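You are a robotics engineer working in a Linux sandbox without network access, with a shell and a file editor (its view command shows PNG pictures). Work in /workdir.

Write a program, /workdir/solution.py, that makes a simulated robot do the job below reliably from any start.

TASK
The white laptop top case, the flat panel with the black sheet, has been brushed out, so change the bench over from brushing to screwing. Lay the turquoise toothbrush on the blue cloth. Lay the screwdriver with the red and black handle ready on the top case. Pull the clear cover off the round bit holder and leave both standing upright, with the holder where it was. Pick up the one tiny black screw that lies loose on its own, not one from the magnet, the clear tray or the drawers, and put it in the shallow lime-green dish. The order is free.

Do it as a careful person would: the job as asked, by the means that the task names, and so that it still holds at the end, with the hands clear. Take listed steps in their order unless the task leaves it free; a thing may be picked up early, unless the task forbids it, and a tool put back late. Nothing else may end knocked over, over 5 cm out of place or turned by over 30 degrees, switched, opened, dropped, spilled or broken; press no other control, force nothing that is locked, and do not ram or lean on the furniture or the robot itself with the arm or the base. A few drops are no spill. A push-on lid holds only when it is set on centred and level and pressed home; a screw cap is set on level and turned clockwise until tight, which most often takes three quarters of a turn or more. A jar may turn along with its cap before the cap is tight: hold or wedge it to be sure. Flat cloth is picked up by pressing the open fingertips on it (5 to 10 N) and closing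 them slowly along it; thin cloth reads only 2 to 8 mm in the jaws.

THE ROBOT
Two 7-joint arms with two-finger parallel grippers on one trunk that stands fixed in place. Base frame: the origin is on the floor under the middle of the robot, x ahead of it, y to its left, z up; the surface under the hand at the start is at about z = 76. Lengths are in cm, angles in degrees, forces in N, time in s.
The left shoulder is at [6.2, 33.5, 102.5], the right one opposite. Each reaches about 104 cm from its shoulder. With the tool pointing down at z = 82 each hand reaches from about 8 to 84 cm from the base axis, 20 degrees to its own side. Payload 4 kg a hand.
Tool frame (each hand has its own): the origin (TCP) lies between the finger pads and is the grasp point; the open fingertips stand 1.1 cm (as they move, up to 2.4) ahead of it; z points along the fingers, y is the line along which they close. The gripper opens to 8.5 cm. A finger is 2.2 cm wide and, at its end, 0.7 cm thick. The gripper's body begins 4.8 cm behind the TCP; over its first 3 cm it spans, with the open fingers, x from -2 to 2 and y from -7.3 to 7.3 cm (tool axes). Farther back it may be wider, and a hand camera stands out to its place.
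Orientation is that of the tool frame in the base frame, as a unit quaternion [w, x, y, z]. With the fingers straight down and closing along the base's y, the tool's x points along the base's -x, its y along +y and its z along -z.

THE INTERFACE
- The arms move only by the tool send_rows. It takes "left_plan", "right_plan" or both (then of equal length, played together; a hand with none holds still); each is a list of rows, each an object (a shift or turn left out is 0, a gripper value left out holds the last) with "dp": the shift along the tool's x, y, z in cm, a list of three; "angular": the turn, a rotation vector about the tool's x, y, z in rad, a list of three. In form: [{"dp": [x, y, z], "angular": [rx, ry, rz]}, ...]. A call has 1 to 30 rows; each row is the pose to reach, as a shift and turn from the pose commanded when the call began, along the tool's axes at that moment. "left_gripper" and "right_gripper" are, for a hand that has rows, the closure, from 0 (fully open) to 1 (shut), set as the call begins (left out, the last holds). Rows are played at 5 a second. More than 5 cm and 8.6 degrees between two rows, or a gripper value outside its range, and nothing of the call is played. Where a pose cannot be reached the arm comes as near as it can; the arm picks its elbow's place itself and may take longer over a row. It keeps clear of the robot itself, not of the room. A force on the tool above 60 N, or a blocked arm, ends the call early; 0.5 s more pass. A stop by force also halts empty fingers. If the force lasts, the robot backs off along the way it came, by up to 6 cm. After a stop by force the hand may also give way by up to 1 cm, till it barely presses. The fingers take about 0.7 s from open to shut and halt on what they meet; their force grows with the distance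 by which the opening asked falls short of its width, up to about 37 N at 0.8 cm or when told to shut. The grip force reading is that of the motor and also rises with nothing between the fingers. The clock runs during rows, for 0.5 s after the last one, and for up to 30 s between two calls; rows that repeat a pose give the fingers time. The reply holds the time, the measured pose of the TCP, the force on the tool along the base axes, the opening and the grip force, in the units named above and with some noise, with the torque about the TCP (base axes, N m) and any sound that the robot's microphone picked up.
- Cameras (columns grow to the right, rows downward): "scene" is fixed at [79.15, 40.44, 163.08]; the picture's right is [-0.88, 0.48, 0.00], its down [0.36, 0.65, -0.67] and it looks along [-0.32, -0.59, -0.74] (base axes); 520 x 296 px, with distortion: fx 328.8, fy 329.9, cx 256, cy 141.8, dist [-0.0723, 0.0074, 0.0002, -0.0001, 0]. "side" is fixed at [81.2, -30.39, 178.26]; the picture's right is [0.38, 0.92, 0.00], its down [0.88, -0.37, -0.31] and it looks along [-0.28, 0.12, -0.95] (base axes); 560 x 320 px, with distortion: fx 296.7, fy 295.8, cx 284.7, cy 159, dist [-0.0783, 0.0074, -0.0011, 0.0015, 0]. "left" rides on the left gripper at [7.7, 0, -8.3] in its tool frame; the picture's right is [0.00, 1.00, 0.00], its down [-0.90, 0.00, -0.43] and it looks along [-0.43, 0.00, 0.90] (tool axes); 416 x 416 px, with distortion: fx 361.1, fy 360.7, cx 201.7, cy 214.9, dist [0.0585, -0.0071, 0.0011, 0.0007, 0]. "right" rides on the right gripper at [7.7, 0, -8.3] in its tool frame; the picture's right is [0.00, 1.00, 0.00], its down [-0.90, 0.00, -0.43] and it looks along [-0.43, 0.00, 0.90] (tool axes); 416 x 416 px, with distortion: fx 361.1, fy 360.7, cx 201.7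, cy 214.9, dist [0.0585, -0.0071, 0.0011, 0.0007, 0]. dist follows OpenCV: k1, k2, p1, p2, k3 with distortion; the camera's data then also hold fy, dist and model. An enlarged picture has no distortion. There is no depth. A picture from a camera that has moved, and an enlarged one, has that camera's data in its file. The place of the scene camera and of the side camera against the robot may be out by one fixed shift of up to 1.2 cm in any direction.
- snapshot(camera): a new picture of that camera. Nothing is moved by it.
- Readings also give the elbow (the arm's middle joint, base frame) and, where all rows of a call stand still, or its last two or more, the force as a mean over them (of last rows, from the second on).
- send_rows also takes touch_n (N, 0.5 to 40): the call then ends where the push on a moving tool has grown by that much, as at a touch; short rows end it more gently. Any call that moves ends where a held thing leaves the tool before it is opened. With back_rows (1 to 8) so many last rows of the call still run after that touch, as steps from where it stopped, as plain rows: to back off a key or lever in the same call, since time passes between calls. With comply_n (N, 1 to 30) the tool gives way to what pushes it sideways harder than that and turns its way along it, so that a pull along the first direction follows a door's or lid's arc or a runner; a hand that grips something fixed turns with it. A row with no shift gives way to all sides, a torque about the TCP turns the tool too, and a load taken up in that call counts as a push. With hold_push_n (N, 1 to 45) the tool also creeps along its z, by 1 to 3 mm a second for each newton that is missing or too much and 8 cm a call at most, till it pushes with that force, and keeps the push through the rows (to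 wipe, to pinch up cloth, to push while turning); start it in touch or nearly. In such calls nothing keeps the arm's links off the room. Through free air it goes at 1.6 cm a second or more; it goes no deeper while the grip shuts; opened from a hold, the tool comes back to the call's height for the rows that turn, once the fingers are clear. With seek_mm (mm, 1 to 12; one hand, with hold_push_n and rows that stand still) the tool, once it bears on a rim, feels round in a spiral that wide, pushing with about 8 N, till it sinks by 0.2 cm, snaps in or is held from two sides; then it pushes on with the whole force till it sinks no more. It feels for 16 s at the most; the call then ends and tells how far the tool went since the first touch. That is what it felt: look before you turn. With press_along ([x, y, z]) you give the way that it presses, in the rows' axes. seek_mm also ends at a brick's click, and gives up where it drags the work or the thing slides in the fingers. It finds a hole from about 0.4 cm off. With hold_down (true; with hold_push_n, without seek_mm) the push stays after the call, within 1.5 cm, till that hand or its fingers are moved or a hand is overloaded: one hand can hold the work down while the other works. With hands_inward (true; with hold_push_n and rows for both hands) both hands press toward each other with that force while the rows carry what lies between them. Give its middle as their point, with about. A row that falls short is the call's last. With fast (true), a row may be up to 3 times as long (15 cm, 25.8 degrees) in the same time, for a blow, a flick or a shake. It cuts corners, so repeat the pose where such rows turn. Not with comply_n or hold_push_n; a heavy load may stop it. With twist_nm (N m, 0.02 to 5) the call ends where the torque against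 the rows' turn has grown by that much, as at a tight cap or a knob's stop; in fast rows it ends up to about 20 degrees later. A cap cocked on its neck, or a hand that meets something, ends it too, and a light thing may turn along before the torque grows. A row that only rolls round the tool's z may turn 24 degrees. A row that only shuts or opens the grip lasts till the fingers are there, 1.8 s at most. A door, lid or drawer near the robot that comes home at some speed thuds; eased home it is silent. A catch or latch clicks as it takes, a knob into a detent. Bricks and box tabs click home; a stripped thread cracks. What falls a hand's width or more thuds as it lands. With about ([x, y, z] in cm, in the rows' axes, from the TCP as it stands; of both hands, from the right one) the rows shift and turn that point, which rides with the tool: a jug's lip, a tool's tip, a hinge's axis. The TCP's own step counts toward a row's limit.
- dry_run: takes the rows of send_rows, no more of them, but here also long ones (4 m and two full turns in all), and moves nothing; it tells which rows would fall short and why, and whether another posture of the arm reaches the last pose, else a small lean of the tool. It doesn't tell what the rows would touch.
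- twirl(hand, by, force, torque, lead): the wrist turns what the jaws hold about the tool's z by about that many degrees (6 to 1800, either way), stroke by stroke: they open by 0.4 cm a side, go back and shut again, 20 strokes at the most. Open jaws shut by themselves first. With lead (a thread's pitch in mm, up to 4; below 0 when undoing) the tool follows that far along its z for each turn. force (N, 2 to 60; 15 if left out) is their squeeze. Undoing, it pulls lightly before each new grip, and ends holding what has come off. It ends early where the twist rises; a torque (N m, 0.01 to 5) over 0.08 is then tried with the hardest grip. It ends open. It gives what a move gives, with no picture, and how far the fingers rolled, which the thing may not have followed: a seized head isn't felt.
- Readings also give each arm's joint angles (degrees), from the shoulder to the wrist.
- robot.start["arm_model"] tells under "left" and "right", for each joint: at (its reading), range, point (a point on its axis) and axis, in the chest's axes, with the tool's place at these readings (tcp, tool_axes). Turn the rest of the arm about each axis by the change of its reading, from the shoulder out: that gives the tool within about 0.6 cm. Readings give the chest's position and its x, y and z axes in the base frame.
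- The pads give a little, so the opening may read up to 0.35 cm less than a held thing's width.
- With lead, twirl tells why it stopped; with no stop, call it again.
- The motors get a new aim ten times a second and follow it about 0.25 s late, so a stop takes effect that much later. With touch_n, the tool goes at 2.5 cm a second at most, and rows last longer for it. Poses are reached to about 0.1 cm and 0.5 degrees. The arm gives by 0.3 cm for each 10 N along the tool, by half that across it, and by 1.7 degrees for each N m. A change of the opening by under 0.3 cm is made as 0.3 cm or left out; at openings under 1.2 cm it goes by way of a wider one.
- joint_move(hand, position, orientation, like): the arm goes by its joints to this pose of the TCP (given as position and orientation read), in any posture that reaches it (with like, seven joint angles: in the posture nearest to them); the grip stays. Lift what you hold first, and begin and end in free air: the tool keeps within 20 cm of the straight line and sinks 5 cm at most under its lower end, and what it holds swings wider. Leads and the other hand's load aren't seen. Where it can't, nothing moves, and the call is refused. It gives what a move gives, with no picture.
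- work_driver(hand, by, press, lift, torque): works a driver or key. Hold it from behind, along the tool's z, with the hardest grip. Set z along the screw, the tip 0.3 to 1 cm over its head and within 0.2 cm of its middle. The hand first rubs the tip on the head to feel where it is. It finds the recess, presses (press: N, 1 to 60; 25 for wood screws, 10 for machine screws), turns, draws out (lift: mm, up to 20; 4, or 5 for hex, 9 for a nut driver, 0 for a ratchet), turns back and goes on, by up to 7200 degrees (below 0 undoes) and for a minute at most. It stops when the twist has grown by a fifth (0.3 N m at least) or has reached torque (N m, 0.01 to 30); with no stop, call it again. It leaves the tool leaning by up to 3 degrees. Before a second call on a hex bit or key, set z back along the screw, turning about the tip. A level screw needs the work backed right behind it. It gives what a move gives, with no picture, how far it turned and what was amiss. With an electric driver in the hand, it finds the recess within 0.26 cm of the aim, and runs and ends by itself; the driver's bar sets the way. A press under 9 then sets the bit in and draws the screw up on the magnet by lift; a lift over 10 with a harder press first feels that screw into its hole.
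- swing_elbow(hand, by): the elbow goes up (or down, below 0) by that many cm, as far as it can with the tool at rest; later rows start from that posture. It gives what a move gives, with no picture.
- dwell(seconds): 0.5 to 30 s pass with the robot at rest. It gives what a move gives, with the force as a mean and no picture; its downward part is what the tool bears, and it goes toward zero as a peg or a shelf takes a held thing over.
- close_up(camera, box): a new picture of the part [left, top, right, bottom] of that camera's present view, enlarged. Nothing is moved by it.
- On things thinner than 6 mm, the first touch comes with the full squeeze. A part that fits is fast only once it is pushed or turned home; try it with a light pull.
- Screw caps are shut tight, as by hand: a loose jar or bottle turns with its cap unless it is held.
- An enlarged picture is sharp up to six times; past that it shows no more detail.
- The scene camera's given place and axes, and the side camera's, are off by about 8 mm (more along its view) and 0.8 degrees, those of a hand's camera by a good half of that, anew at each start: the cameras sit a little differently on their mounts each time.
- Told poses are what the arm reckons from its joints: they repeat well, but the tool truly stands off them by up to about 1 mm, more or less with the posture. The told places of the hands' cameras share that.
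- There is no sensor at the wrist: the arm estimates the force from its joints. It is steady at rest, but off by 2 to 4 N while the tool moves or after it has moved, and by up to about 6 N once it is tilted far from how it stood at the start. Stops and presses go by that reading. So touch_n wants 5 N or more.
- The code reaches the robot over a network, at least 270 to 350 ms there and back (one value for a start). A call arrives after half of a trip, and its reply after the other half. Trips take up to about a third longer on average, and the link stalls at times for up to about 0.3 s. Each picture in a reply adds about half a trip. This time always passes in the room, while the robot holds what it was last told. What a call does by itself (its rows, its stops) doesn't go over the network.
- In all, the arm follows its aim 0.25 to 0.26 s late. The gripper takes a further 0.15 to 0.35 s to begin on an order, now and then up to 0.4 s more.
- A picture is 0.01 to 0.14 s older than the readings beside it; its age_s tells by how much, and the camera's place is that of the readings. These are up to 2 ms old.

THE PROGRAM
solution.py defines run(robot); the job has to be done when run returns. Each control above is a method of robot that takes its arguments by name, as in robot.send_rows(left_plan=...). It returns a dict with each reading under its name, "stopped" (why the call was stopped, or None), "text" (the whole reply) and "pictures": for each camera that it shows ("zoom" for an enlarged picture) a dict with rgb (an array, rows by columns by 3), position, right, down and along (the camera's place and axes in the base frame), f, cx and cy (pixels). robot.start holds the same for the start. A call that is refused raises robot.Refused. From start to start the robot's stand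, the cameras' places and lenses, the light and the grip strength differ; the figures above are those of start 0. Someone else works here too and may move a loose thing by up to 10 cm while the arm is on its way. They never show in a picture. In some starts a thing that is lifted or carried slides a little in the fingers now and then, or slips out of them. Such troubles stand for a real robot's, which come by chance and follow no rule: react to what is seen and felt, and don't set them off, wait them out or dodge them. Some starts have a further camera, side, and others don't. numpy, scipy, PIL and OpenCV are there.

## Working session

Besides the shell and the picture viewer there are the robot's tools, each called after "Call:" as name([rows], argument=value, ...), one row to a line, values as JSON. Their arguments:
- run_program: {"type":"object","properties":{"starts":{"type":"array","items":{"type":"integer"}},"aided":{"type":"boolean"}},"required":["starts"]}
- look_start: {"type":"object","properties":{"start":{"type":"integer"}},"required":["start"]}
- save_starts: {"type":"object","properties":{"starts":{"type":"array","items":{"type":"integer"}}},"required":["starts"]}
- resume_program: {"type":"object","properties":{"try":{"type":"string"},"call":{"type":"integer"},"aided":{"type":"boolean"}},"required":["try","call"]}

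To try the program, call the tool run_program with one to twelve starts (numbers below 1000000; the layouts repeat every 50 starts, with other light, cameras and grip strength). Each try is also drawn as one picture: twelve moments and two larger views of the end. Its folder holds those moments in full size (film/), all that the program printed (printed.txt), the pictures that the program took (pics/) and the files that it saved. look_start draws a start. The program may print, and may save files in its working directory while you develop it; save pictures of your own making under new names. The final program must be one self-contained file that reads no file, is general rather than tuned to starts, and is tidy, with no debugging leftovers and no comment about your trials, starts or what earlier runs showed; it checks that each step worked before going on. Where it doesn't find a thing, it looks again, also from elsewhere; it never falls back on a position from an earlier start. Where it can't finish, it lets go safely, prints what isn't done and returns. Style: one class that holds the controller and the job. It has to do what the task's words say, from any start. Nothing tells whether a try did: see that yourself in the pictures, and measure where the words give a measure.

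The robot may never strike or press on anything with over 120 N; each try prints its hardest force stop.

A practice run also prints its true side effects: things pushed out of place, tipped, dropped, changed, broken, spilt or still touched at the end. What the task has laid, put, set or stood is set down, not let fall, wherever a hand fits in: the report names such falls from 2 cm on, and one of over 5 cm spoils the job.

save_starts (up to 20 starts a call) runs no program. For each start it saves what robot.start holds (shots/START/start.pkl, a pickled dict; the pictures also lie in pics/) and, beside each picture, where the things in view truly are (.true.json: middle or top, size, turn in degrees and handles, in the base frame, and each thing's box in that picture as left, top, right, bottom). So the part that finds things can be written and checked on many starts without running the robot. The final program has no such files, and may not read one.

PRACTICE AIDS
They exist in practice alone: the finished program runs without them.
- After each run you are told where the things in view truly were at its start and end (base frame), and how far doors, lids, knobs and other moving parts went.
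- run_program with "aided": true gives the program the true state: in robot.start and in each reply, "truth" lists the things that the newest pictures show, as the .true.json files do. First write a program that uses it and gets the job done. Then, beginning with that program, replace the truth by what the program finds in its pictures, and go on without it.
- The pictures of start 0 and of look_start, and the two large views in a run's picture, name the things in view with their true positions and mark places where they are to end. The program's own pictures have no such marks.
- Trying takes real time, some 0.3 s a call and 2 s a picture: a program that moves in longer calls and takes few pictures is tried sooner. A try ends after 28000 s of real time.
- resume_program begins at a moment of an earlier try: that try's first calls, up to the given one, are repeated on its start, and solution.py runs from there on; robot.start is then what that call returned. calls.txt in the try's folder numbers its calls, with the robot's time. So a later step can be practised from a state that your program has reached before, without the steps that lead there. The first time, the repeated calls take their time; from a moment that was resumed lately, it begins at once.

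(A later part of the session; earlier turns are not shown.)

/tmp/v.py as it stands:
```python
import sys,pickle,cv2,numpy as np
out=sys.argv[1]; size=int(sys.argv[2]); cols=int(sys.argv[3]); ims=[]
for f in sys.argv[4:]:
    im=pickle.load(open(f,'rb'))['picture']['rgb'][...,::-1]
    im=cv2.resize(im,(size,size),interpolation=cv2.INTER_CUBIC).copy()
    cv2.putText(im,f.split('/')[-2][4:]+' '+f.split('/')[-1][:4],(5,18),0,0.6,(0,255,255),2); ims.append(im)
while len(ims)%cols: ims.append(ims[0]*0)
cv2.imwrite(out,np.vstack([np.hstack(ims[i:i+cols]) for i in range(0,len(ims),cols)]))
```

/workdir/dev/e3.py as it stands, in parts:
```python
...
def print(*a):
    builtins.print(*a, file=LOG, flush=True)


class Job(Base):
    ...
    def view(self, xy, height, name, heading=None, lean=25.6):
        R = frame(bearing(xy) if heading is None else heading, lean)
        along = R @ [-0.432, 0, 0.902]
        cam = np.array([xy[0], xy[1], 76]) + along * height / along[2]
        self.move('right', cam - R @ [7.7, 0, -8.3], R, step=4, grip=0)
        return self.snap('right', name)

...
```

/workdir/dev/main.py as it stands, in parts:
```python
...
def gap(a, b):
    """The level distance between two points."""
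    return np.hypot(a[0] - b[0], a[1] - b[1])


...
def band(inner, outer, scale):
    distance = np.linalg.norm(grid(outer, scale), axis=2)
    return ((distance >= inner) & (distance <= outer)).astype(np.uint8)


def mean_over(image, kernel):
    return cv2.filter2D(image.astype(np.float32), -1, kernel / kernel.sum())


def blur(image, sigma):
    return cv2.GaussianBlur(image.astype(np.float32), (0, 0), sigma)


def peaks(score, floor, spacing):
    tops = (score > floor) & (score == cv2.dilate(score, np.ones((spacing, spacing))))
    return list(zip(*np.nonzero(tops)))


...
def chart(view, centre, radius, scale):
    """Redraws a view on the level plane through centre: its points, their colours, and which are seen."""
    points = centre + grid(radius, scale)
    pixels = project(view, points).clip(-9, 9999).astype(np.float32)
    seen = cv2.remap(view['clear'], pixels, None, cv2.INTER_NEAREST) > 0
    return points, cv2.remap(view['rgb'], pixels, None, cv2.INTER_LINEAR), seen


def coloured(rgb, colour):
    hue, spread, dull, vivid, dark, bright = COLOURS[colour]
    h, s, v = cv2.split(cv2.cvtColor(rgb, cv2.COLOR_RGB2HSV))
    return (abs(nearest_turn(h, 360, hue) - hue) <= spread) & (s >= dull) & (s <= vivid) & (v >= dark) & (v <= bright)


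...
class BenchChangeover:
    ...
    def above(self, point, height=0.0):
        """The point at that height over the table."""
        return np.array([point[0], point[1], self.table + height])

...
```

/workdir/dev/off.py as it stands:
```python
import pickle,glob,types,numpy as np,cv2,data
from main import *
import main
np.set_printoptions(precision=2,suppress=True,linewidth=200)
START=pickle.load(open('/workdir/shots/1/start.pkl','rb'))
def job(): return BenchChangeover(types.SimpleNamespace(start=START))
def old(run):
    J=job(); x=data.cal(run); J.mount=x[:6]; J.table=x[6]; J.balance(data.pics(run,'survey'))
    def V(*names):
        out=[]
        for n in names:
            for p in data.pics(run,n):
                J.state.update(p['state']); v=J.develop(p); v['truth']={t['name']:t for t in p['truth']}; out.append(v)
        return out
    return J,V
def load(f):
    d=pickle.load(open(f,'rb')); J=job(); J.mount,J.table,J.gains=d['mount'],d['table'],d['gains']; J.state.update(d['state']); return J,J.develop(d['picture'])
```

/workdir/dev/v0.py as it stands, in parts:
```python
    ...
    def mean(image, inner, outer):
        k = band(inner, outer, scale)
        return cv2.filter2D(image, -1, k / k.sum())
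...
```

Call:
run_program(starts=[1,3,10], aided=true)

```text
start 1: the program ran to its end; ended at 375 s after 239 calls; force stops 0; side effects: bit set/cap tipped; bracket screw was let fall 3 cm into its place; picture: runs/013_start1/film.png
truly, at the start (base frame, cm): old toothbrush middle [76.0, -29.3, 77.3], turned 37.0 degrees; microfibre cloth middle [57.3, 3.8, 76.3], its own corners [[48.4, 12.0, 76.3], [49.1, -4.6, 76.3], [65.7, -4.2, 76.3], [65.1, 12.4, 76.3]], 100% lying open; red precision screwdriver middle [67.1, -12.0, 76.8], turned -90.0 degrees; laptop top case middle [88.3, -22.1, 76.8], turned -93.0 degrees; bit holder middle [51.0, -50.0, 78.3], turned -90.0 degrees; green parts dish middle [55.0, -32.0, 76.9], turned -90.0 degrees; clear bit cover middle [51.0, -50.0, 82.9], turned -90.0 degrees; laptop fan middle [69.9, -54.8, 77.2], turned to -0.0 degrees (shut 0.0, open 360.0)
truly, at the end (base frame, cm): old toothbrush middle [76.0, -29.3, 77.3], turned 37.0 degrees; microfibre cloth middle [57.3, 3.8, 76.3], its own corners [[48.4, 12.0, 76.3], [49.1, -4.6, 76.3], [65.7, -4.2, 76.3], [65.1, 12.4, 76.3]], 100% lying open; red precision screwdriver middle [67.1, -12.0, 76.8], turned -90.0 degrees; laptop top case middle [88.3, -22.1, 76.8], turned -93.0 degrees; bit holder middle [51.0, -50.0, 78.3], turned -90.0 degrees; green parts dish middle [55.0, -32.1, 76.9], turned -90.0 degrees; driver bit middle [50.0, -51.0, 80.9], turned -90.0 degrees; driver bit middle [51.0, -51.4, 80.9], turned -90.0 degrees; driver bit middle [49.6, -50.0, 80.9], turned -90.0 degrees; driver bit middle [52.0, -51.0, 80.9], turned -90.0 degrees; driver bit middle [50.0, -49.0, 80.9], turned -90.0 degrees; driver bit middle [52.4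, -50.0, 80.9], turned -90.0 degrees; driver bit middle [51.0, -48.6, 80.9], turned -90.0 degrees; driver bit middle [52.0, -49.0, 80.9], turned -90.0 degrees; laptop fan middle [69.9, -54.8, 77.2], turned to -0.0 degrees (shut 0.0, open 360.0); opened laptop middle [71.7, -64.3, 76.9], turned -100.0 degrees
truly, parts that move: laptop fan turns from 0 (shut) to 360 (open) degrees: -0 at the start, -0 to -0 on the way, -0 at the end; laptop lid turns from 0 (shut) to 130 (open) degrees: 108.5 at the start, 108.5 to 108.5 on the way, 108.5 at the end; top tower drawer slides from 0 (shut) to 95 (open) mm: 0 at the start, 0 to 0 on the way, 0 at the end; fourth tower drawer slides from 0 (shut) to 95 (open) mm: 0 at the start, 0 to 0 on the way, 0 at the end; tape roll turns from 0 (shut) to 360 (open) degrees: -0 at the start, -0 to -0 on the way, -0 at the end; spray button slides from 0 (shut) to 2 (open) mm: -0 at the start, -0 to -0 on the way, -0 at the end
CAND 28 [ -2.4 -11.7  -0. ] 0.36 1.53 None
CAND 29 [ 0.  0. -0.] 0.48 0.42 (array([ 73.03, -43.02,  76.31]), None)
CAND 30 [ 8.7 -0.2 -0. ] 0.57 0.74 None
CAND 31 [13.7  0.  -0. ] 0.33 0.53 None
CAND 35 [ -4.  -11.8  -0. ] 0.33 1.72 None
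CAND 36 [ 0.1  0.1 -0. ] 0.52 0.45 (array([ 73.08, -43.04,  76.31]), None)
CAND 37 [ 8.9 -0.2 -0. ] 0.55 0.77 None
CAND 38 [13.8  1.  -0. ] 0.29 0.53 (array([ 86.84, -42.04,  76.31]), None)
CAND 39 [ 18.2 -14.3  -0. ] 0.3 1.07 None
CAND 43 [ -9.8 -16.4  -0. ] 0.35 1.34 None
CAND 44 [ -4.4 -11.6  -0. ] 0.31 1.54 None
CAND 45 [ 0.   0.1 -0. ] 0.51 0.46 (array([ 73.04, -43.01,  76.31]), None)
CAND 46 [ 4.7 -8.9 -0. ] 0.32 0.86 None
CAND 47 [ 7.7 -9.7 -0. ] 0.39 1.1 None
CAND 48 [ 8.8 -0.1 -0. ] 0.57 0.73 None
CAND 49 [13.8  0.2 -0. ] 0.36 0.59 (array([ 86.8 , -42.93,  76.31]), None)
CAND 50 [18.6  1.  -0. ] 0.35 1.08 None
the screw does not lie on the dish

start 3: the program ran to its end; ended at 403 s after 244 calls; force stops 0; side effects: none; picture: runs/013_start3/film.png
truly, at the start (base frame, cm): old toothbrush middle [71.0, -24.3, 77.3], turned 37.0 degrees; microfibre cloth middle [52.3, 8.8, 76.3], its own corners [[43.4, 17.0, 76.3], [44.1, 0.4, 76.3], [60.7, 0.8, 76.3], [60.1, 17.4, 76.3]], 100% lying open; red precision screwdriver middle [62.1, -7.0, 76.8], turned -90.0 degrees; laptop top case middle [83.3, -17.1, 76.8], turned -93.0 degrees; bit holder middle [46.0, -45.0, 78.3], turned -90.0 degrees; green parts dish middle [50.0, -27.0, 76.9], turned -90.0 degrees; clear bit cover middle [46.0, -45.0, 82.9], turned -90.0 degrees
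truly, at the end (base frame, cm): old toothbrush middle [71.0, -24.3, 77.3], turned 37.0 degrees; microfibre cloth middle [52.3, 8.8, 76.3], its own corners [[43.4, 17.0, 76.3], [44.1, 0.4, 76.3], [60.7, 0.8, 76.3], [60.1, 17.4, 76.3]], 100% lying open; red precision screwdriver middle [62.1, -7.0, 76.8], turned -90.0 degrees; laptop top case middle [83.3, -17.1, 76.8], turned -93.0 degrees; bit holder middle [46.2, -45.1, 78.3], turned -92.0 degrees; green parts dish middle [49.9, -26.1, 76.9], turned -89.0 degrees; driver bit middle [46.1, -46.5, 80.9], turned -92.0 degrees; driver bit middle [45.2, -46.0, 80.9], turned -92.0 degrees; driver bit middle [44.8, -45.0, 80.9], turned -92.0 degrees; driver bit middle [47.6, -45.1, 80.9], turned -92.0 degrees; driver bit middle [45.2, -44.1, 80.9], turned -92.0 degrees; driver bit middle [47.2, -44.1, 80.9], turned -92.0 degrees; driver bit middle [46.2, -43.7, 80.9], turned -92.0 degrees; clear bit cover middle [38.1, -40.3, 80.1], turned -93.0 degrees; laptop fan middle [64.9, -49.8, 77.2], turned to -0.0 degrees (shut 0.0, open 360.0); opened laptop middle [66.7, -59.3, 76.9], turned -100.0 degrees
truly, parts that move: laptop fan turns from 0 (shut) to 360 (open) degrees: -0 at the start, -0 to -0 on the way, -0 at the end; laptop lid turns from 0 (shut) to 130 (open) degrees: 108.5 at the start, 108.5 to 108.5 on the way, 108.5 at the end; spray button slides from 0 (shut) to 2 (open) mm: -0 at the start, -0 to -0 on the way, -0 at the end; top tower drawer slides from 0 (shut) to 95 (open) mm: 0 at the start, 0 to 0 on the way, 0 at the end; regulator power button slides from 0 (shut) to 2 (open) mm: -0 at the start, -0 to -0 on the way, -0 at the end; fourth tower drawer slides from 0 (shut) to 95 (open) mm: 0 at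 the start, 0 to 0 on the way, 0 at the end; tape roll turns from 0 (shut) to 360 (open) degrees: -0 at the start, -0 to -0 on the way, -0 at the end
CAND 28 [ 0.  0. -0.] 0.44 0.42 (array([ 68.16, -38.09,  76.39]), None)
CAND 29 [  7.1 -23.5  -0. ] 0.29 1.13 None
CAND 30 [ 8.7 -0.2 -0. ] 0.45 0.79 None
CAND 34 [ 0.1  0.1 -0. ] 0.46 0.43 (array([ 68.19, -38.03,  76.39]), None)
CAND 35 [ 8.9 -0.1 -0. ] 0.5 0.79 None
CAND 36 [10.9 -9.8 -0. ] 0.27 0.84 None
CAND 37 [13.8  1.1 -0. ] 0.27 0.46 (array([ 81.91, -36.99,  76.39]), None)
CAND 41 [ -9.7 -16.4  -0. ] 0.32 1.25 None
CAND 42 [-0.  0. -0.] 0.47 0.37 (array([ 68.1 , -38.1 ,  76.39]), None)
CAND 43 [ 8.8 -0.2 -0. ] 0.51 0.84 None
CAND 44 [13.8  0.2 -0. ] 0.3 0.47 (array([ 81.88, -37.96,  76.39]), None)
CAND 45 [18.4  1.  -0. ] 0.3 1.01 None
CAND 46 [ 23.5 -32.6  -0. ] 0.39 1.31 None
CAND 47 [ 25.1 -24.7  -0. ] 0.55 1.19 None
the screw does not lie on the dish

start 10: the program ran to its end; ended at 570 s after 420 calls; force stops 0; side effects: bit set/cap tipped; bracket screw was let fall 3 cm into its place; picture: runs/013_start10/film.png
truly, at the start (base frame, cm): old toothbrush middle [81.0, -24.3, 77.3], turned 37.0 degrees; microfibre cloth middle [62.3, 8.8, 76.3], its own corners [[53.4, 17.0, 76.3], [54.1, 0.4, 76.3], [70.7, 0.8, 76.3], [70.1, 17.4, 76.3]], 100% lying open; red precision screwdriver middle [72.1, -7.0, 76.8], turned -90.0 degrees; laptop top case middle [93.3, -17.1, 76.8], turned -93.0 degrees; bit holder middle [56.0, -45.0, 78.3], turned -90.0 degrees; green parts dish middle [60.0, -27.0, 76.9], turned -90.0 degrees; clear bit cover middle [56.0, -45.0, 82.9], turned -90.0 degrees; laptop fan middle [74.9, -49.8, 77.2], turned to -0.0 degrees (shut 0.0, open 360.0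); touchpad bracket middle [79.8, -4.8, 76.2], turned -94.0 degrees; opened laptop middle [76.7, -59.3, 76.9], turned -100.0 degrees; hard drive middle [80.4, -53.2, 77.8], turned -78.0 degrees
truly, at the end (base frame, cm): old toothbrush middle [81.0, -24.3, 77.3], turned 37.0 degrees; microfibre cloth middle [62.3, 8.8, 76.3], its own corners [[53.4, 17.0, 76.3], [54.1, 0.4, 76.3], [70.7, 0.8, 76.3], [70.1, 17.4, 76.3]], 100% lying open; red precision screwdriver middle [72.1, -7.0, 76.8], turned -90.0 degrees; laptop top case middle [93.3, -17.1, 76.8], turned -93.0 degrees; bit holder middle [55.9, -44.9, 78.3], turned -89.0 degrees; green parts dish middle [60.0, -26.9, 76.9], turned -90.0 degrees; driver bit middle [55.0, -45.9, 80.9], turned -89.0 degrees; driver bit middle [56.0, -46.3, 80.9], turned -89.0 degrees; driver bit middle [54.5, -45.0, 80.9], turned -89.0 degrees; driver bit middle [56.9, -45.9, 80.9], turned -89.0 degrees; driver bit middle [54.9, -44.0, 80.9], turned -89.0 degrees; driver bit middle [57.3, -44.9, 80.9], turned -89.0 degrees; driver bit middle [55.9, -43.5, 80.9], turned -89.0 degrees; driver bit middle [56.9, -43.9, 80.9], turned -89.0 degrees; clear bit cover middle [55.1, -36.9, 78.2], turned 52.0 degrees; laptop fan middle [74.9, -49.8, 77.2], turned to -0.0 degrees (shut 0.0, open 360.0)
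truly, parts that move: laptop fan turns from 0 (shut) to 360 (open) degrees: -0 at the start, -0 to -0 on the way, -0 at the end; top tower drawer slides from 0 (shut) to 95 (open) mm: 0 at the start, 0 to 0 on the way, 0 at the end; laptop lid turns from 0 (shut) to 130 (open) degrees: 108.5 at the start, 108.5 to 108.5 on the way, 108.5 at the end; tape roll turns from 0 (shut) to 360 (open) degrees: -0 at the start, -0 to -0 on the way, -0 at the end; spray button slides from 0 (shut) to 2 (open) mm: -0 at the start, -0 to -0 on the way, -0 at the end; fourth tower drawer slides from 0 (shut) to 95 (open) mm: 0 at the start, 0 to 0 on the way, 0 at the end; third tower drawer slides from 0 (shut) to 95 (open) mm: 0 at the start, 0 to 0 on the way, 0 at the end
CAND 28 [ -2.3 -11.8   0. ] 0.33 1.56 None
CAND 29 [0. 0. 0.] 0.57 0.45 (array([ 77.93, -37.95,  76.39]), None)
CAND 30 [ 8.7 -0.2  0. ] 0.58 0.83 None
CAND 31 [13.7  0.   0. ] 0.32 0.53 None
CAND 35 [-10.1  30.6   0. ] 0.4 1.08 None
CAND 36 [ -3.9 -11.4   0. ] 0.35 1.59 None
CAND 37 [ -2.2 -11.6   0. ] 0.3 1.67 None
CAND 38 [0.  0.1 0. ] 0.6 0.43 (array([ 77.94, -37.92,  76.39]), None)
CAND 39 [ 8.9 -0.2  0. ] 0.57 0.83 None
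CAND 40 [ 12.5 -14.3   0. ] 0.28 1.79 None
CAND 41 [13.8  1.1  0. ] 0.32 0.57 (array([ 91.64, -36.91,  76.39]), None)
CAND 45 [ -4.3 -11.7   0. ] 0.33 1.54 None
CAND 46 [ -4.2 -12.4   0. ] 0.28 1.6 None
CAND 47 [0. 0. 0.] 0.56 0.43 (array([ 77.92, -37.95,  76.39]), None)
CAND 48 [ 4.8 -8.9  0. ] 0.29 0.98 None
CAND 49 [ 8.8 -0.2  0. ] 0.57 0.77 None
CAND 50 [13.8  0.1  0. ] 0.33 0.49 (array([ 91.63, -37.88,  76.39]), None)
CAND 51 [31.2  9.8  0. ] 0.49 0.71 None
the screw or the dish is out of reach
```

```bash
cd /workdir && for s in 1 3 10; do echo == $s; grep -E "^#[0-9]+ (locate \(screw|take|transfer|carry|grip \(right 0|confirm \(screw)" runs/013_start$s/log.txt | awk -F'[# ]' '$2>50' | grep -v "confirm.*-> None" | sed -E 's/ +/ /g; s/ F \[.*\] w/ w/; s/ j \[.*//' | cut -c1-120 | head -44; done
```

```text
== 1
#57 confirm (screw view [ 73.14 -43. 76.31]) -> ([ 73.07 -43.03 76.31] None) 
#57 locate (screw) -> [ 73.07 -43.03 76.31] 
#62 confirm (screw view [ 73.07 -43.03 76.31]) -> ([ 73.1 -42.97 76.31] None) 
#66 grip (right 0) -> None at [ 73.12 -42.97 78.6 ] w 0.48
#67 take (screw 0 0 0) -> True 
#70 grip (right 0) -> None at [ 67.69 -39.65 81.81] w 0.0
#70 transfer (screw dish 0) -> None 
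#80 confirm (screw view [ 67.61 -42.57 76.31]) -> ([ 67.56 -42.58 76.31] None) 
#80 locate (screw) -> [ 67.56 -42.58 76.31] 
#85 confirm (screw view [ 67.56 -42.58 76.31]) -> ([ 67.67 -42.56 76.31] None) 
#89 grip (right 0) -> None at [ 67.81 -42.61 78.78] w 0.0
#90 take (screw 0 0 0) -> False 
#90 transfer (screw dish 0) -> None 
#101 confirm (screw view [ 67.68 -42.23 76.31]) -> ([ 67.63 -42.25 76.31] None) 
#101 locate (screw) -> [ 67.63 -42.25 76.31] 
#106 confirm (screw view [ 67.63 -42.25 76.31]) -> ([ 67.81 -42.23 76.31] None) 
#110 grip (right 0) -> None at [ 67.8 -42.27 78.48] w 0.17
#111 take (screw 0.00 0 0) -> True 
#114 grip (right 0) -> None at [ 61.39 -37.15 81.7 ] w 0.0
#114 transfer (screw dish 0.00) -> None 
#124 confirm (screw view [ 61.31 -36.99 76.31]) -> ([ 61.26 -37.03 76.31] None) 
#124 locate (screw) -> [ 61.26 -37.03 76.31] 
#129 take (screw 0.00 0 0) -> False 
#129 transfer (screw dish 0.00) -> None 
#140 confirm (screw view [ 61.12 -37.02 76.31]) -> ([ 61.26 -37.03 76.31] None) 
#140 locate (screw) -> [ 61.26 -37.03 76.31] 
#145 confirm (screw view [ 61.26 -37.03 76.31]) -> ([ 61.43 -37.02 76.31] None) 
#149 grip (right 0) -> None at [ 61.49 -37.03 80.26] w 0.0
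#150 take (screw 0.00 0 0) -> False 
#150 transfer (screw dish 0.00) -> None 
#168 confirm (screw view [ 61.13 -37.1 76.31]) -> ([ 61.24 -37.12 76.31] None) 
#172 confirm (screw view [ 61.33 -36.99 76.31]) -> ([ 61.28 -37.03 76.31] None) 
#172 locate (screw) -> [ 61.28 -37.03 76.31] 
#177 take (screw 0.00 0 0) -> False 
#177 transfer (screw dish 0.00) -> None 
#187 confirm (screw view [ 61.3 -37.01 76.31]) -> ([ 61.28 -37.03 76.31] None) 
#187 locate (screw) -> [ 61.28 -37.03 76.31] 
#204 grip (right 0) -> None at [ 50.59 -50.97 78.1 ] w 4.44
== 3
#54 confirm (screw view [ 68.2 -38.04 76.39]) -> ([ 68.16 -38.07 76.39] None) 
#54 locate (screw) -> [ 68.16 -38.07 76.39] 
#59 confirm (screw view [ 68.16 -38.07 76.39]) -> ([ 68.08 -38.17 76.39] None) 
#63 grip (right 0) -> None at [ 68.15 -38.23 78.6 ] w 0.48
#64 take (screw 0 0 0) -> True 
#67 grip (right 0) -> None at [ 62.69 -34.83 81.81] w 0.0
#67 transfer (screw dish 0) -> None 
#77 confirm (screw view [ 62.99 -37.97 76.39]) -> ([ 62.92 -38. 76.39] None) 
#77 locate (screw) -> [ 62.92 -38. 76.39] 
#82 confirm (screw view [ 62.92 -38. 76.39]) -> ([ 63. -38.1 76.39] None) 
#86 grip (right 0) -> None at [ 63.01 -38.11 78.58] w 0.12
#87 take (screw 0 0 0) -> True 
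#90 grip (right 0) -> None at [ 56.48 -32.57 81.74] w 0.0
#90 transfer (screw dish 0) -> None 
#100 confirm (screw view [ 56.51 -33.85 76.39]) -> ([ 56.5 -33.91 76.39] None) 
#100 locate (screw) -> [ 56.5 -33.91 76.39] 
#105 confirm (screw view [ 56.5 -33.91 76.39]) -> ([ 56.56 -33.98 76.39] None) 
#109 grip (right 0) -> None at [ 56.56 -33.98 80.18] w 0.0
#110 take (screw 0.00 0 0) -> False 
#110 transfer (screw dish 0.00) -> None 
#121 confirm (screw view [ 56.51 -33.86 76.39]) -> ([ 56.51 -33.94 76.39] None) 
#121 locate (screw) -> [ 56.51 -33.94 76.39] 
#126 confirm (screw view [ 56.51 -33.94 76.39]) -> ([ 56.6 -33.97 76.39] None) 
#130 grip (right 0) -> None at [ 56.6 -33.93 80.24] w 0.0
#131 take (screw 0.00 0 0) -> False 
#131 transfer (screw dish 0.00) -> None 
#141 confirm (screw view [ 56.55 -33.85 76.39]) -> ([ 56.53 -33.91 76.39] None) 
#141 locate (screw) -> [ 56.53 -33.91 76.39] 
#146 confirm (screw view [ 56.53 -33.91 76.39]) -> ([ 56.58 -33.98 76.39] None) 
#150 grip (right 0) -> None at [ 56.65 -33.94 80.19] w 0.0
#151 take (screw 0.00 0 0) -> False 
#151 transfer (screw dish 0.00) -> None 
#161 confirm (screw view [ 56.5 -33.86 76.39]) -> ([ 56.51 -33.91 76.39] None) 
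#161 locate (screw) -> [ 56.51 -33.91 76.39] 
#166 confirm (screw view [ 56.51 -33.91 76.39]) -> ([ 56.57 -33.97 76.39] None) 
#170 grip (right 0) -> None at [ 56.6 -33.96 80.18] w 0.0
#171 take (screw 0.00 0 0) -> False 
#171 transfer (screw dish 0.00) -> None 
#186 confirm (screw view [ 56.5 -33.9 76.39]) -> ([ 56.48 -33.96 76.39] None) 
#192 confirm (screw view [ 56.54 -33.86 76.39]) -> ([ 56.51 -33.93 76.39] None) 
#192 locate (screw) -> [ 56.51 -33.93 76.39] 
#209 grip (right 0) -> None at [ 45.62 -46.2 78.07] w 4.44
== 10
#58 confirm (screw view [ 77.95 -37.89 76.39]) -> ([ 77.91 -37.94 76.39] None) 
#58 locate (screw) -> [ 77.91 -37.94 76.39] 
#63 confirm (screw view [ 77.91 -37.94 76.39]) -> ([ 77.95 -37.92 76.39] None) 
#67 grip (right 0) -> None at [ 77.71 -37.91 78.67] w 0.48
#68 take (screw 0 5 0) -> True 
#71 grip (right 0) -> None at [ 72.29 -34.63 81.87] w 0.0
#71 transfer (screw dish 0) -> None 
#81 confirm (screw view [ 72.33 -35.53 76.39]) -> ([ 72.32 -35.56 76.39] None) 
#81 locate (screw) -> [ 72.32 -35.56 76.39] 
#86 confirm (screw view [ 72.32 -35.56 76.39]) -> ([ 72.57 -35.55 76.39] None) 
#90 grip (right 0) -> None at [ 72.61 -35.56 78.5 ] w 0.17
#91 take (screw 0 0 0) -> True 
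#94 grip (right 0) -> None at [ 66.27 -31.23 81.71] w 0.0
#94 transfer (screw dish 0) -> None 
#111 confirm (screw view [ 65.91 -31.24 76.39]) -> ([ 65.83 -31.3 76.39] None) 
#123 confirm (screw view [ 91.55 -36.96 76.39]) -> ([ 91.5 -36.96 76.39] None) 
#139 confirm (screw view [ 66. -30.97 76.39]) -> ([ 65.96 -31.01 76.39] None) 
#150 confirm (screw view [ 91.78 -37.79 76.39]) -> ([ 91.72 -37.85 76.39] None) 
#162 confirm (screw view [ 83.45 -17.07 76.39]) -> ([ 83.37 -17.17 76.39] None) 
#169 confirm (screw view [ 91.47 -37.06 76.39]) -> ([ 91.42 -37.01 76.39] None) 
#169 locate (screw) -> [ 91.42 -37.01 76.39] 
#174 take (screw 0.00 27 0) -> False 
#174 transfer (screw dish 0.00) -> None 
#191 confirm (screw view [ 65.93 -31.28 76.39]) -> ([ 65.85 -31.31 76.39] None) 
#202 confirm (screw view [ 91.59 -36.97 76.39]) -> ([ 91.51 -36.96 76.39] None) 
#218 confirm (screw view [ 66.02 -30.99 76.39]) -> ([ 65.98 -31.02 76.39] None) 
#229 confirm (screw view [ 91.77 -37.83 76.39]) -> ([ 91.71 -37.88 76.39] None) 
#240 confirm (screw view [ 83.45 -17.07 76.39]) -> ([ 83.37 -17.19 76.39] None) 
#246 confirm (screw view [ 89.14 -37.45 76.39]) -> ([ 89.11 -37.41 76.39] None) 
#246 locate (screw) -> [ 89.11 -37.41 76.39] 
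#251 take (screw 0.00 27 0) -> False 
#251 transfer (screw dish 0.00) -> None 
#268 confirm (screw view [ 65.93 -31.24 76.39]) -> ([ 65.86 -31.28 76.39] None) 
#279 confirm (screw view [ 91.55 -36.94 76.39]) -> ([ 91.5 -36.97 76.39] None) 
#290 confirm (screw view [79.98 11.88 76.39]) -> ([80.04 11.84 76.39] None) 
#298 confirm (screw view [ 66.02 -30.96 76.39]) -> ([ 65.97 -31.01 76.39] None) 
#309 confirm (screw view [ 91.8 -37.79 76.39]) -> ([ 91.73 -37.86 76.39] None) 
#320 confirm (screw view [ 83.47 -17.09 76.39]) -> ([ 83.37 -17.18 76.39] None) 
#327 confirm (screw view [ 91.46 -37.02 76.39]) -> ([ 91.41 -36.96 76.39] None) 
#327 locate (screw) -> [ 91.41 -36.96 76.39] 
#332 take (screw 0.00 27 0) -> False 
#332 transfer (screw dish 0.00) -> None 
#349 confirm (screw view [ 65.94 -31.25 76.39]) -> ([ 65.87 -31.28 76.39] None) 
#360 confirm (screw view [ 91.53 -36.96 76.39]) -> ([ 91.51 -36.97 76.39] None) 
```

```bash
cd /workdir/runs && python3 /tmp/v.py /tmp/a.png 380 4 013_start1/v062* 013_start1/v085* 013_start1/v106* 013_start1/v129* 013_start1/v145* 013_start3/v082* 013_start3/v105* 013_start3/v099* 013_start10/v111* 013_start10/v123* 013_start10/v162* 013_start10/v290*; grep -E "^#(9[5-9]|1[01][0-9]) " 013_start10/log.txt | grep -E "dark_specks|candidates|confirm"  | cut -c1-250
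```

```text
#100 candidates (dish (view))  -> ([ 59.95 -26.92  77.54]) 
#100 confirm (dish view [ 59.95 -26.92  77.54])  -> ([ 59.95 -26.92  77.54] 0) 
#103 candidates (screw (view))  -> ([ 65.95 -31.07  76.39] [ 88.81 -47.84  76.39] [ 86.84 -38.14  76.39] [ 90.89 -48.18  76.39]) 
#104 dark_specks (view [ 65.95 -31.07  76.39] 2.50 30)  -> ((0.30 [ 65.78 -31.07  76.39] 0.96)) 
#104 confirm (screw view [ 65.95 -31.07  76.39])  -> None 
#105 dark_specks (view [ 88.81 -47.84  76.39] 2.50 30)  -> ((0.36 [ 88.82 -47.96  76.39] 1.15)) 
#105 confirm (screw view [ 88.81 -47.84  76.39])  -> None 
#106 dark_specks (view [ 86.84 -38.14  76.39] 2.50 30)  -> ((0.53 [ 86.8  -38.19  76.39] 1.08)) 
#106 confirm (screw view [ 86.84 -38.14  76.39])  -> None 
#107 dark_specks (view [ 90.89 -48.18  76.39] 2.50 30)  -> ((0.28 [ 90.73 -48.24  76.39] 1.20)) 
#107 confirm (screw view [ 90.89 -48.18  76.39])  -> None 
#110 candidates (screw (view))  -> ([ 65.91 -31.24  76.39] [ 55.57 -44.58  76.39] [ 74.3  -49.08  76.39]) 
#111 dark_specks (view [ 65.91 -31.24  76.39] 2.50 30)  -> ((0.54 [ 65.83 -31.3   76.39] 0.58)) 
#111 confirm (screw view [ 65.91 -31.24  76.39])  -> ([ 65.83 -31.3   76.39] None) 
#114 candidates (screw (view))  -> ([ 85.18 -43.62  76.39] [ 88.84 -47.81  76.39] [ 86.86 -38.1   76.39] [ 65.85 -30.99  76.39]) 
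#115 dark_specks (view [ 85.18 -43.62  76.39] 2.50 30)  -> ((0.24 [ 85.14 -43.67  76.39] 0.59)) 
#115 confirm (screw view [ 85.18 -43.62  76.39])  -> None 
#116 dark_specks (view [ 88.84 -47.81  76.39] 2.50 30)  -> ((0.36 [ 88.85 -47.97  76.39] 1.18)) 
#116 confirm (screw view [ 88.84 -47.81  76.39])  -> None 
#117 dark_specks (view [ 86.86 -38.1   76.39] 2.50 30)  -> ((0.52 [ 86.81 -38.18  76.39] 1.08)) 
#117 confirm (screw view [ 86.86 -38.1   76.39])  -> None 
#118 dark_specks (view [ 65.85 -30.99  76.39] 2.50 30)  -> ((0.31 [ 65.85 -31.11  76.39] 0.71)) 
#118 confirm (screw view [ 65.85 -30.99  76.39])  -> None 
```

View /tmp/a.png

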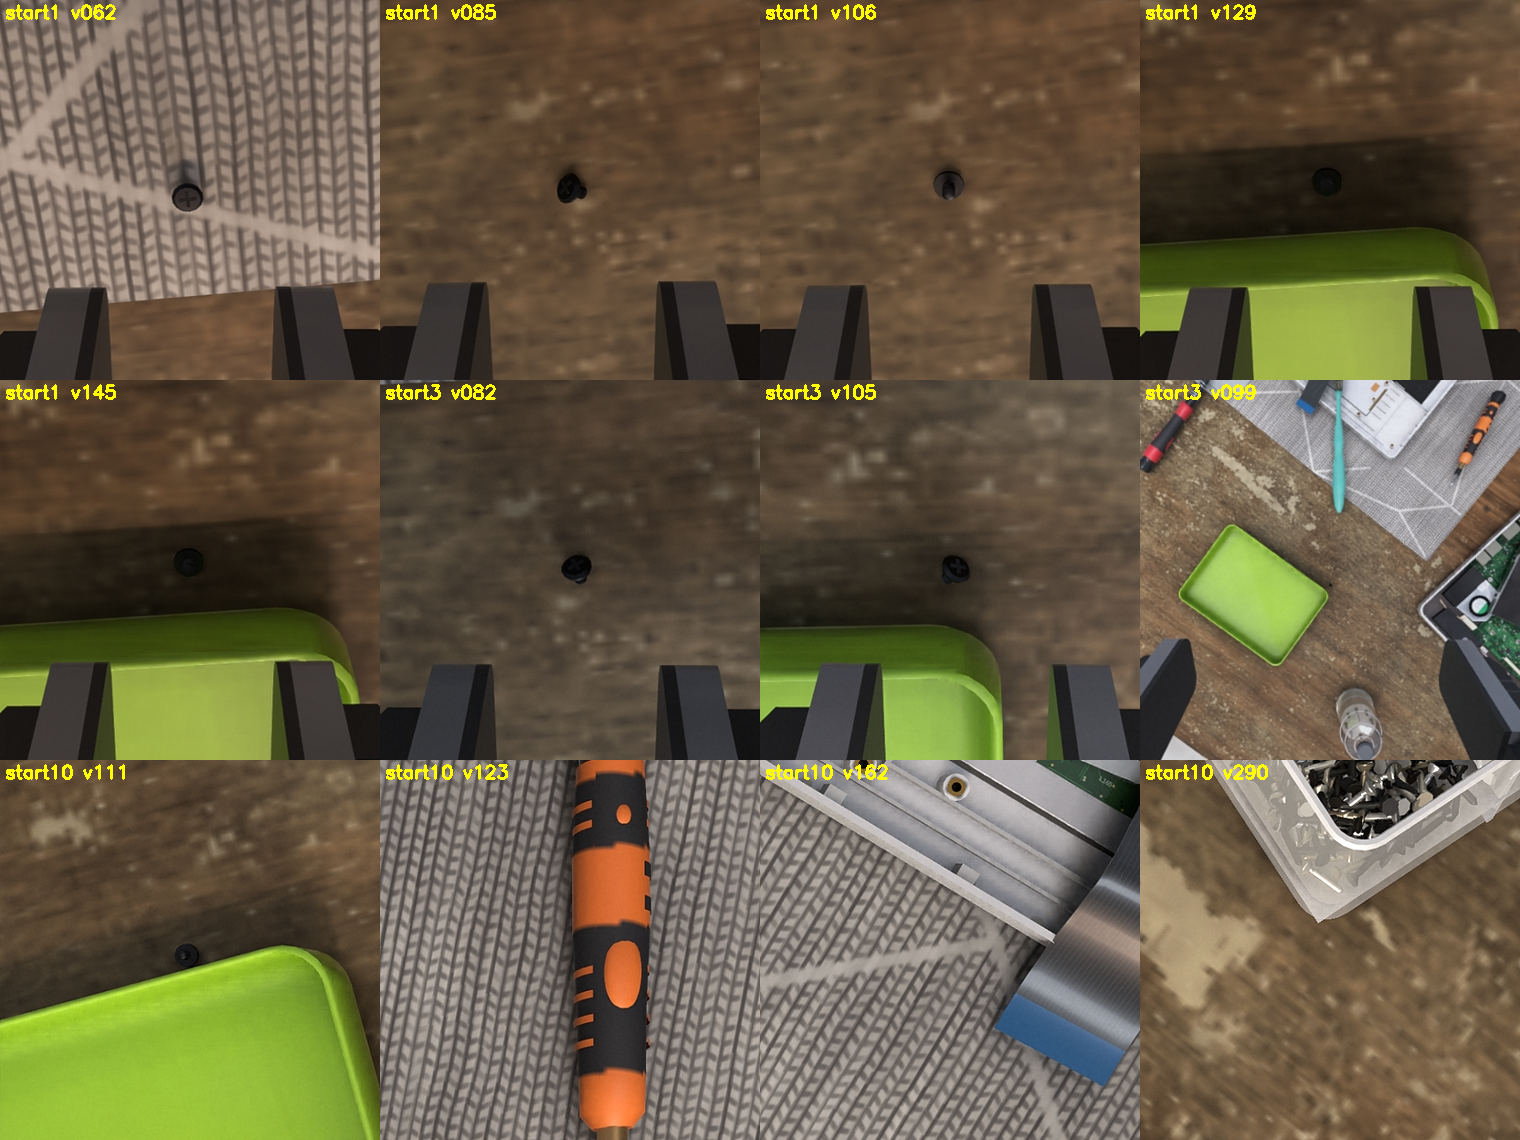

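```bash
cd /workdir/runs && python3 /tmp/v.py /tmp/a.png 500 3 $(ls 013_start1/v*.pkl | tail -6 | sed -n '1p;3p;5p') $(ls 013_start10/v*.pkl | tail -6 | sed -n '1p;2p;4p')
```

```text
(no output)
```

View /tmp/a.png

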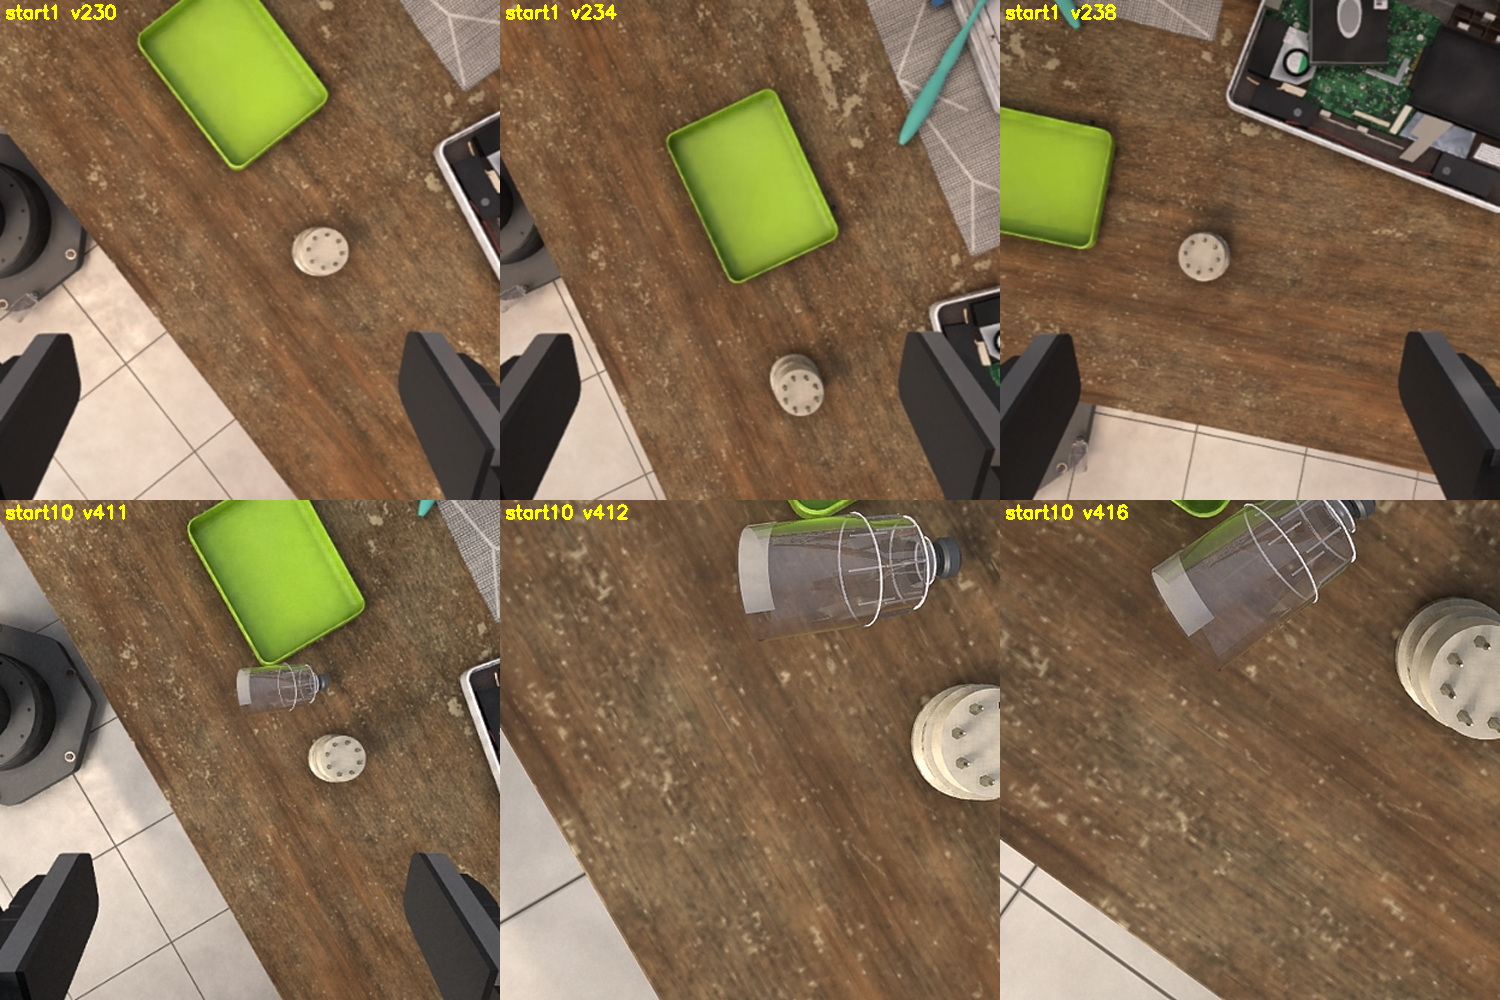

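```bash
cd /workdir/dev && cat > /tmp/t6.py <<'EOF'
import sys,re; sys.path.insert(0,'/workdir/dev')
from off import *
TRUE={'013_start1':[(73.05,-43),(67.6,-42.5),(67.7,-42.25),(61.3,-37)],'013_start3':[(68.1,-38.1),(62.95,-38),(56.5,-33.9)],'013_start10':[(77.9,-37.9),(72.4,-35.5),(65.9,-31.2)]}
def feats(J,view,near,radius=2.5,scale=30):
    points, rgb, seen = chart(view, J.above(near, 0.45), radius, scale)
    value = np.where(seen, rgb.max(2), 1)
    around = band(0.6, 1.5, scale)
    core, ground = blur(value, 0.1 * scale), cv2.erode(blur(value, 0.15 * scale), around)
    smooth = blur(rgb, 0.15 * scale)
    bare = ~seen | coloured(smooth, 'grey') | coloured(smooth, 'wood') | coloured(smooth, 'lime')
    sh=mean_over(bare, around)
    contrast = (1 - core / (ground + 0.01)) * (mean_over(seen, band(0, 0.45, scale)) > 0.99)
    n=int(.8*scale); out=[]
    for i, j in peaks(contrast[n:-n, n:-n], 0.2, scale + 1):
        patch, at = np.s_[i:i + 2 * n + 1, j:j + 2 * n + 1], (i + n, j + n)
        dark = blur(value[patch], 0.05 * scale) < (core[at] + ground[at]) / 2
        labels = cv2.connectedComponents(dark.astype(np.uint8))[1]
        m=labels == labels[n, n]
        speck = points[patch][m]
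        length = 2 * cv2.minEnclosingCircle(speck[:, :2].astype(np.float32))[1]
        thick=2*cv2.distanceTransform(m.astype(np.uint8),cv2.DIST_L2,5).max()/scale
        out.append((speck.mean(0),np.array([contrast[at],core[at],length,thick,sh[at],view['eye'][2]-76,gap(speck.mean(0), view['eye']) / (view['eye'][2] - 76)])))
    return out
T,F=[],[]
for d in sorted(glob.glob('/workdir/runs/01[23]_*')):
    for l in open(d+'/log.txt'):
        m=re.match(r'#(\d+) dark_specks \(view \[(.*?)\] 2.50',l)
        if m:
            f=glob.glob(f'{d}/v{int(m[1]):03d}_*.pkl'); J,v=load(f[0]); near=np.array(m[2].split(),float); k=d.split('/')[-1]
            for p,x in feats(J,v,near):
                t=any(gap(p,q)<0.5 for q in TRUE[k]) if k in TRUE else gap(p,near)<0.5
                (T if t else F).append((k,m[1],p[:2],x))
print('contrast core length thick share h slant')
A=np.array([t[3] for t in T]); print(len(T),A.min(0),A.max(0))
for t in T:
    if t[0][:3]=='013' and (t[3][0]<0.5 or t[3][4]<0.9 or t[3][2]>0.62 or t[3][3]<.35): print('T',*t)
print(len(F))
seenp=set()
for t in F:
    if t[3][2]<1.0 and t[3][0]>0.27 and t[3][4]>.5:
        key=(t[0],*np.round(t[2]))
        if key not in seenp: print('F',*t)
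        seenp.add(key)
EOF
python3 /tmp/t6.py
```

```text
contrast core length thick share h slant
118 [ 0.2   0.06  0.33  0.2   0.76 14.11  0.  ] [ 0.79  0.32  1.61  0.51  1.   42.74  0.55]
T 013_start1 62 [ 73.09 -42.97] [ 0.63  0.21  0.8   0.48  1.   14.77  0.49]
T 013_start1 124 [ 61.26 -37.03] [ 0.33  0.14  0.52  0.44  0.98 41.48  0.01]
T 013_start1 129 [ 61.46 -36.98] [ 0.49  0.07  0.49  0.44  0.76 14.67  0.48]
T 013_start1 140 [ 61.27 -37.03] [ 0.33  0.15  0.51  0.47  0.98 41.49  0.01]
T 013_start1 145 [ 61.43 -37.02] [ 0.49  0.07  0.5   0.47  0.78 14.8   0.49]
T 013_start1 168 [ 61.24 -37.12] [ 0.46  0.12  0.5   0.47  0.99 41.4   0.26]
T 013_start1 172 [ 61.28 -37.03] [ 0.33  0.15  0.49  0.44  0.98 41.45  0.01]
T 013_start1 177 [ 61.42 -37.  ] [ 0.49  0.07  0.49  0.44  0.76 14.84  0.49]
T 013_start1 187 [ 61.27 -37.03] [ 0.32  0.14  0.51  0.47  0.98 41.48  0.01]
T 013_start10 104 [ 65.78 -31.08] [ 0.3   0.14  0.96  0.51  0.96 42.11  0.03]
T 013_start10 118 [ 65.85 -31.11] [ 0.31  0.12  0.7   0.44  0.96 41.98  0.02]
T 013_start10 122 [ 65.51 -31.15] [ 0.2   0.13  1.61  0.2   0.92 42.15  0.36]
T 013_start10 139 [ 65.96 -31.01] [ 0.34  0.16  0.54  0.29  0.97 42.05  0.38]
T 013_start10 143 [ 65.83 -31.12] [ 0.28  0.14  0.68  0.47  0.96 42.16  0.02]
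T 013_start10 166 [ 66.12 -31.02] [ 0.23  0.12  0.43  0.28  0.9  42.08  0.55]
T 013_start10 197 [ 65.76 -31.04] [ 0.31  0.12  0.96  0.49  0.97 42.01  0.02]
T 013_start10 218 [ 65.98 -31.01] [ 0.35  0.15  0.54  0.29  0.97 42.04  0.38]
T 013_start10 222 [ 65.77 -31.05] [ 0.28  0.15  0.9   0.47  0.96 42.13  0.02]
T 013_start10 245 [ 66.14 -31.03] [ 0.24  0.11  0.33  0.24  0.89 42.15  0.55]
T 013_start10 273 [ 65.83 -31.11] [ 0.31  0.13  0.72  0.47  0.97 42.09  0.02]
T 013_start10 298 [ 65.97 -31.01] [ 0.34  0.15  0.54  0.29  0.97 42.02  0.38]
T 013_start10 302 [ 65.81 -31.13] [ 0.3   0.12  0.69  0.48  0.96 42.16  0.02]
T 013_start10 325 [ 66.11 -30.98] [ 0.25  0.11  0.39  0.28  0.89 42.13  0.55]
T 013_start3 121 [ 56.51 -33.94] [ 0.52  0.12  0.46  0.33  0.99 41.6   0.01]
T 013_start3 141 [ 56.53 -33.91] [ 0.55  0.1   0.44  0.33  0.99 41.59  0.01]
T 013_start3 161 [ 56.51 -33.91] [ 0.52  0.12  0.45  0.33  0.99 41.61  0.01]
T 013_start3 186 [ 56.48 -33.96] [ 0.55  0.1   0.45  0.33  0.99 41.59  0.32]
T 013_start3 192 [ 56.51 -33.94] [ 0.53  0.11  0.45  0.33  0.99 41.59  0.01]
173
F 013_start1 30 [ 81.71 -43.28] [ 0.56  0.19  0.93  0.4   1.   41.39  0.04]
F 013_start1 31 [ 86.68 -43.05] [ 0.34  0.14  0.74  0.4   0.88 41.39  0.08]
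F 013_start1 38 [ 86.84 -42.04] [ 0.32  0.16  0.8   0.47  0.87 41.44  0.46]
F 013_start1 46 [ 77.56 -51.99] [ 0.3   0.15  0.92  0.43  0.78 41.45  0.02]
F 013_start10 30 [ 86.64 -38.19] [ 0.54  0.17  0.93  0.63  1.   42.1   0.04]
F 013_start10 31 [ 91.61 -37.98] [ 0.28  0.14  0.74  0.33  0.88 42.1   0.16]
F 013_start10 41 [ 91.63 -36.91] [ 0.33  0.14  0.8   0.44  0.88 42.1   0.44]
F 013_start10 162 [ 83.36 -17.17] [ 0.35  0.18  0.91  0.27  0.84 42.02  0.53]
F 013_start10 168 [ 89.09 -37.4 ] [ 0.42  0.11  0.55  0.41  0.77 42.08  0.51]
F 013_start10 169 [ 91.43 -37.01] [ 0.46  0.12  0.79  0.53  0.9  42.08  0.51]
F 013_start10 290 [80.04 11.84] [ 0.53  0.11  0.92  0.33  0.84 42.02  0.6 ]
F 013_start10 294 [89.51 10.7 ] [ 0.36  0.18  0.91  0.24  0.87 42.17  0.37]
F 013_start10 366 [117.1  -14.89] [ 0.35  0.27  1.    0.47  0.71 42.21  0.84]
F 013_start10 366 [118.14 -16.41] [ 0.45  0.25  0.94  0.39  0.83 42.21  0.84]
F 013_start3 30 [ 76.87 -38.51] [ 0.48  0.2   0.71  0.33  1.   41.6   0.04]
F 013_start3 35 [ 77.04 -38.29] [ 0.55  0.17  0.96  0.67  1.   41.53  0.36]
F 013_start3 37 [ 81.91 -37.  ] [ 0.31  0.18  0.79  0.44  0.97 41.53  0.45]
F 013_start3 44 [ 81.88 -37.95] [ 0.32  0.16  0.71  0.4   0.94 41.63  0.31]
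```

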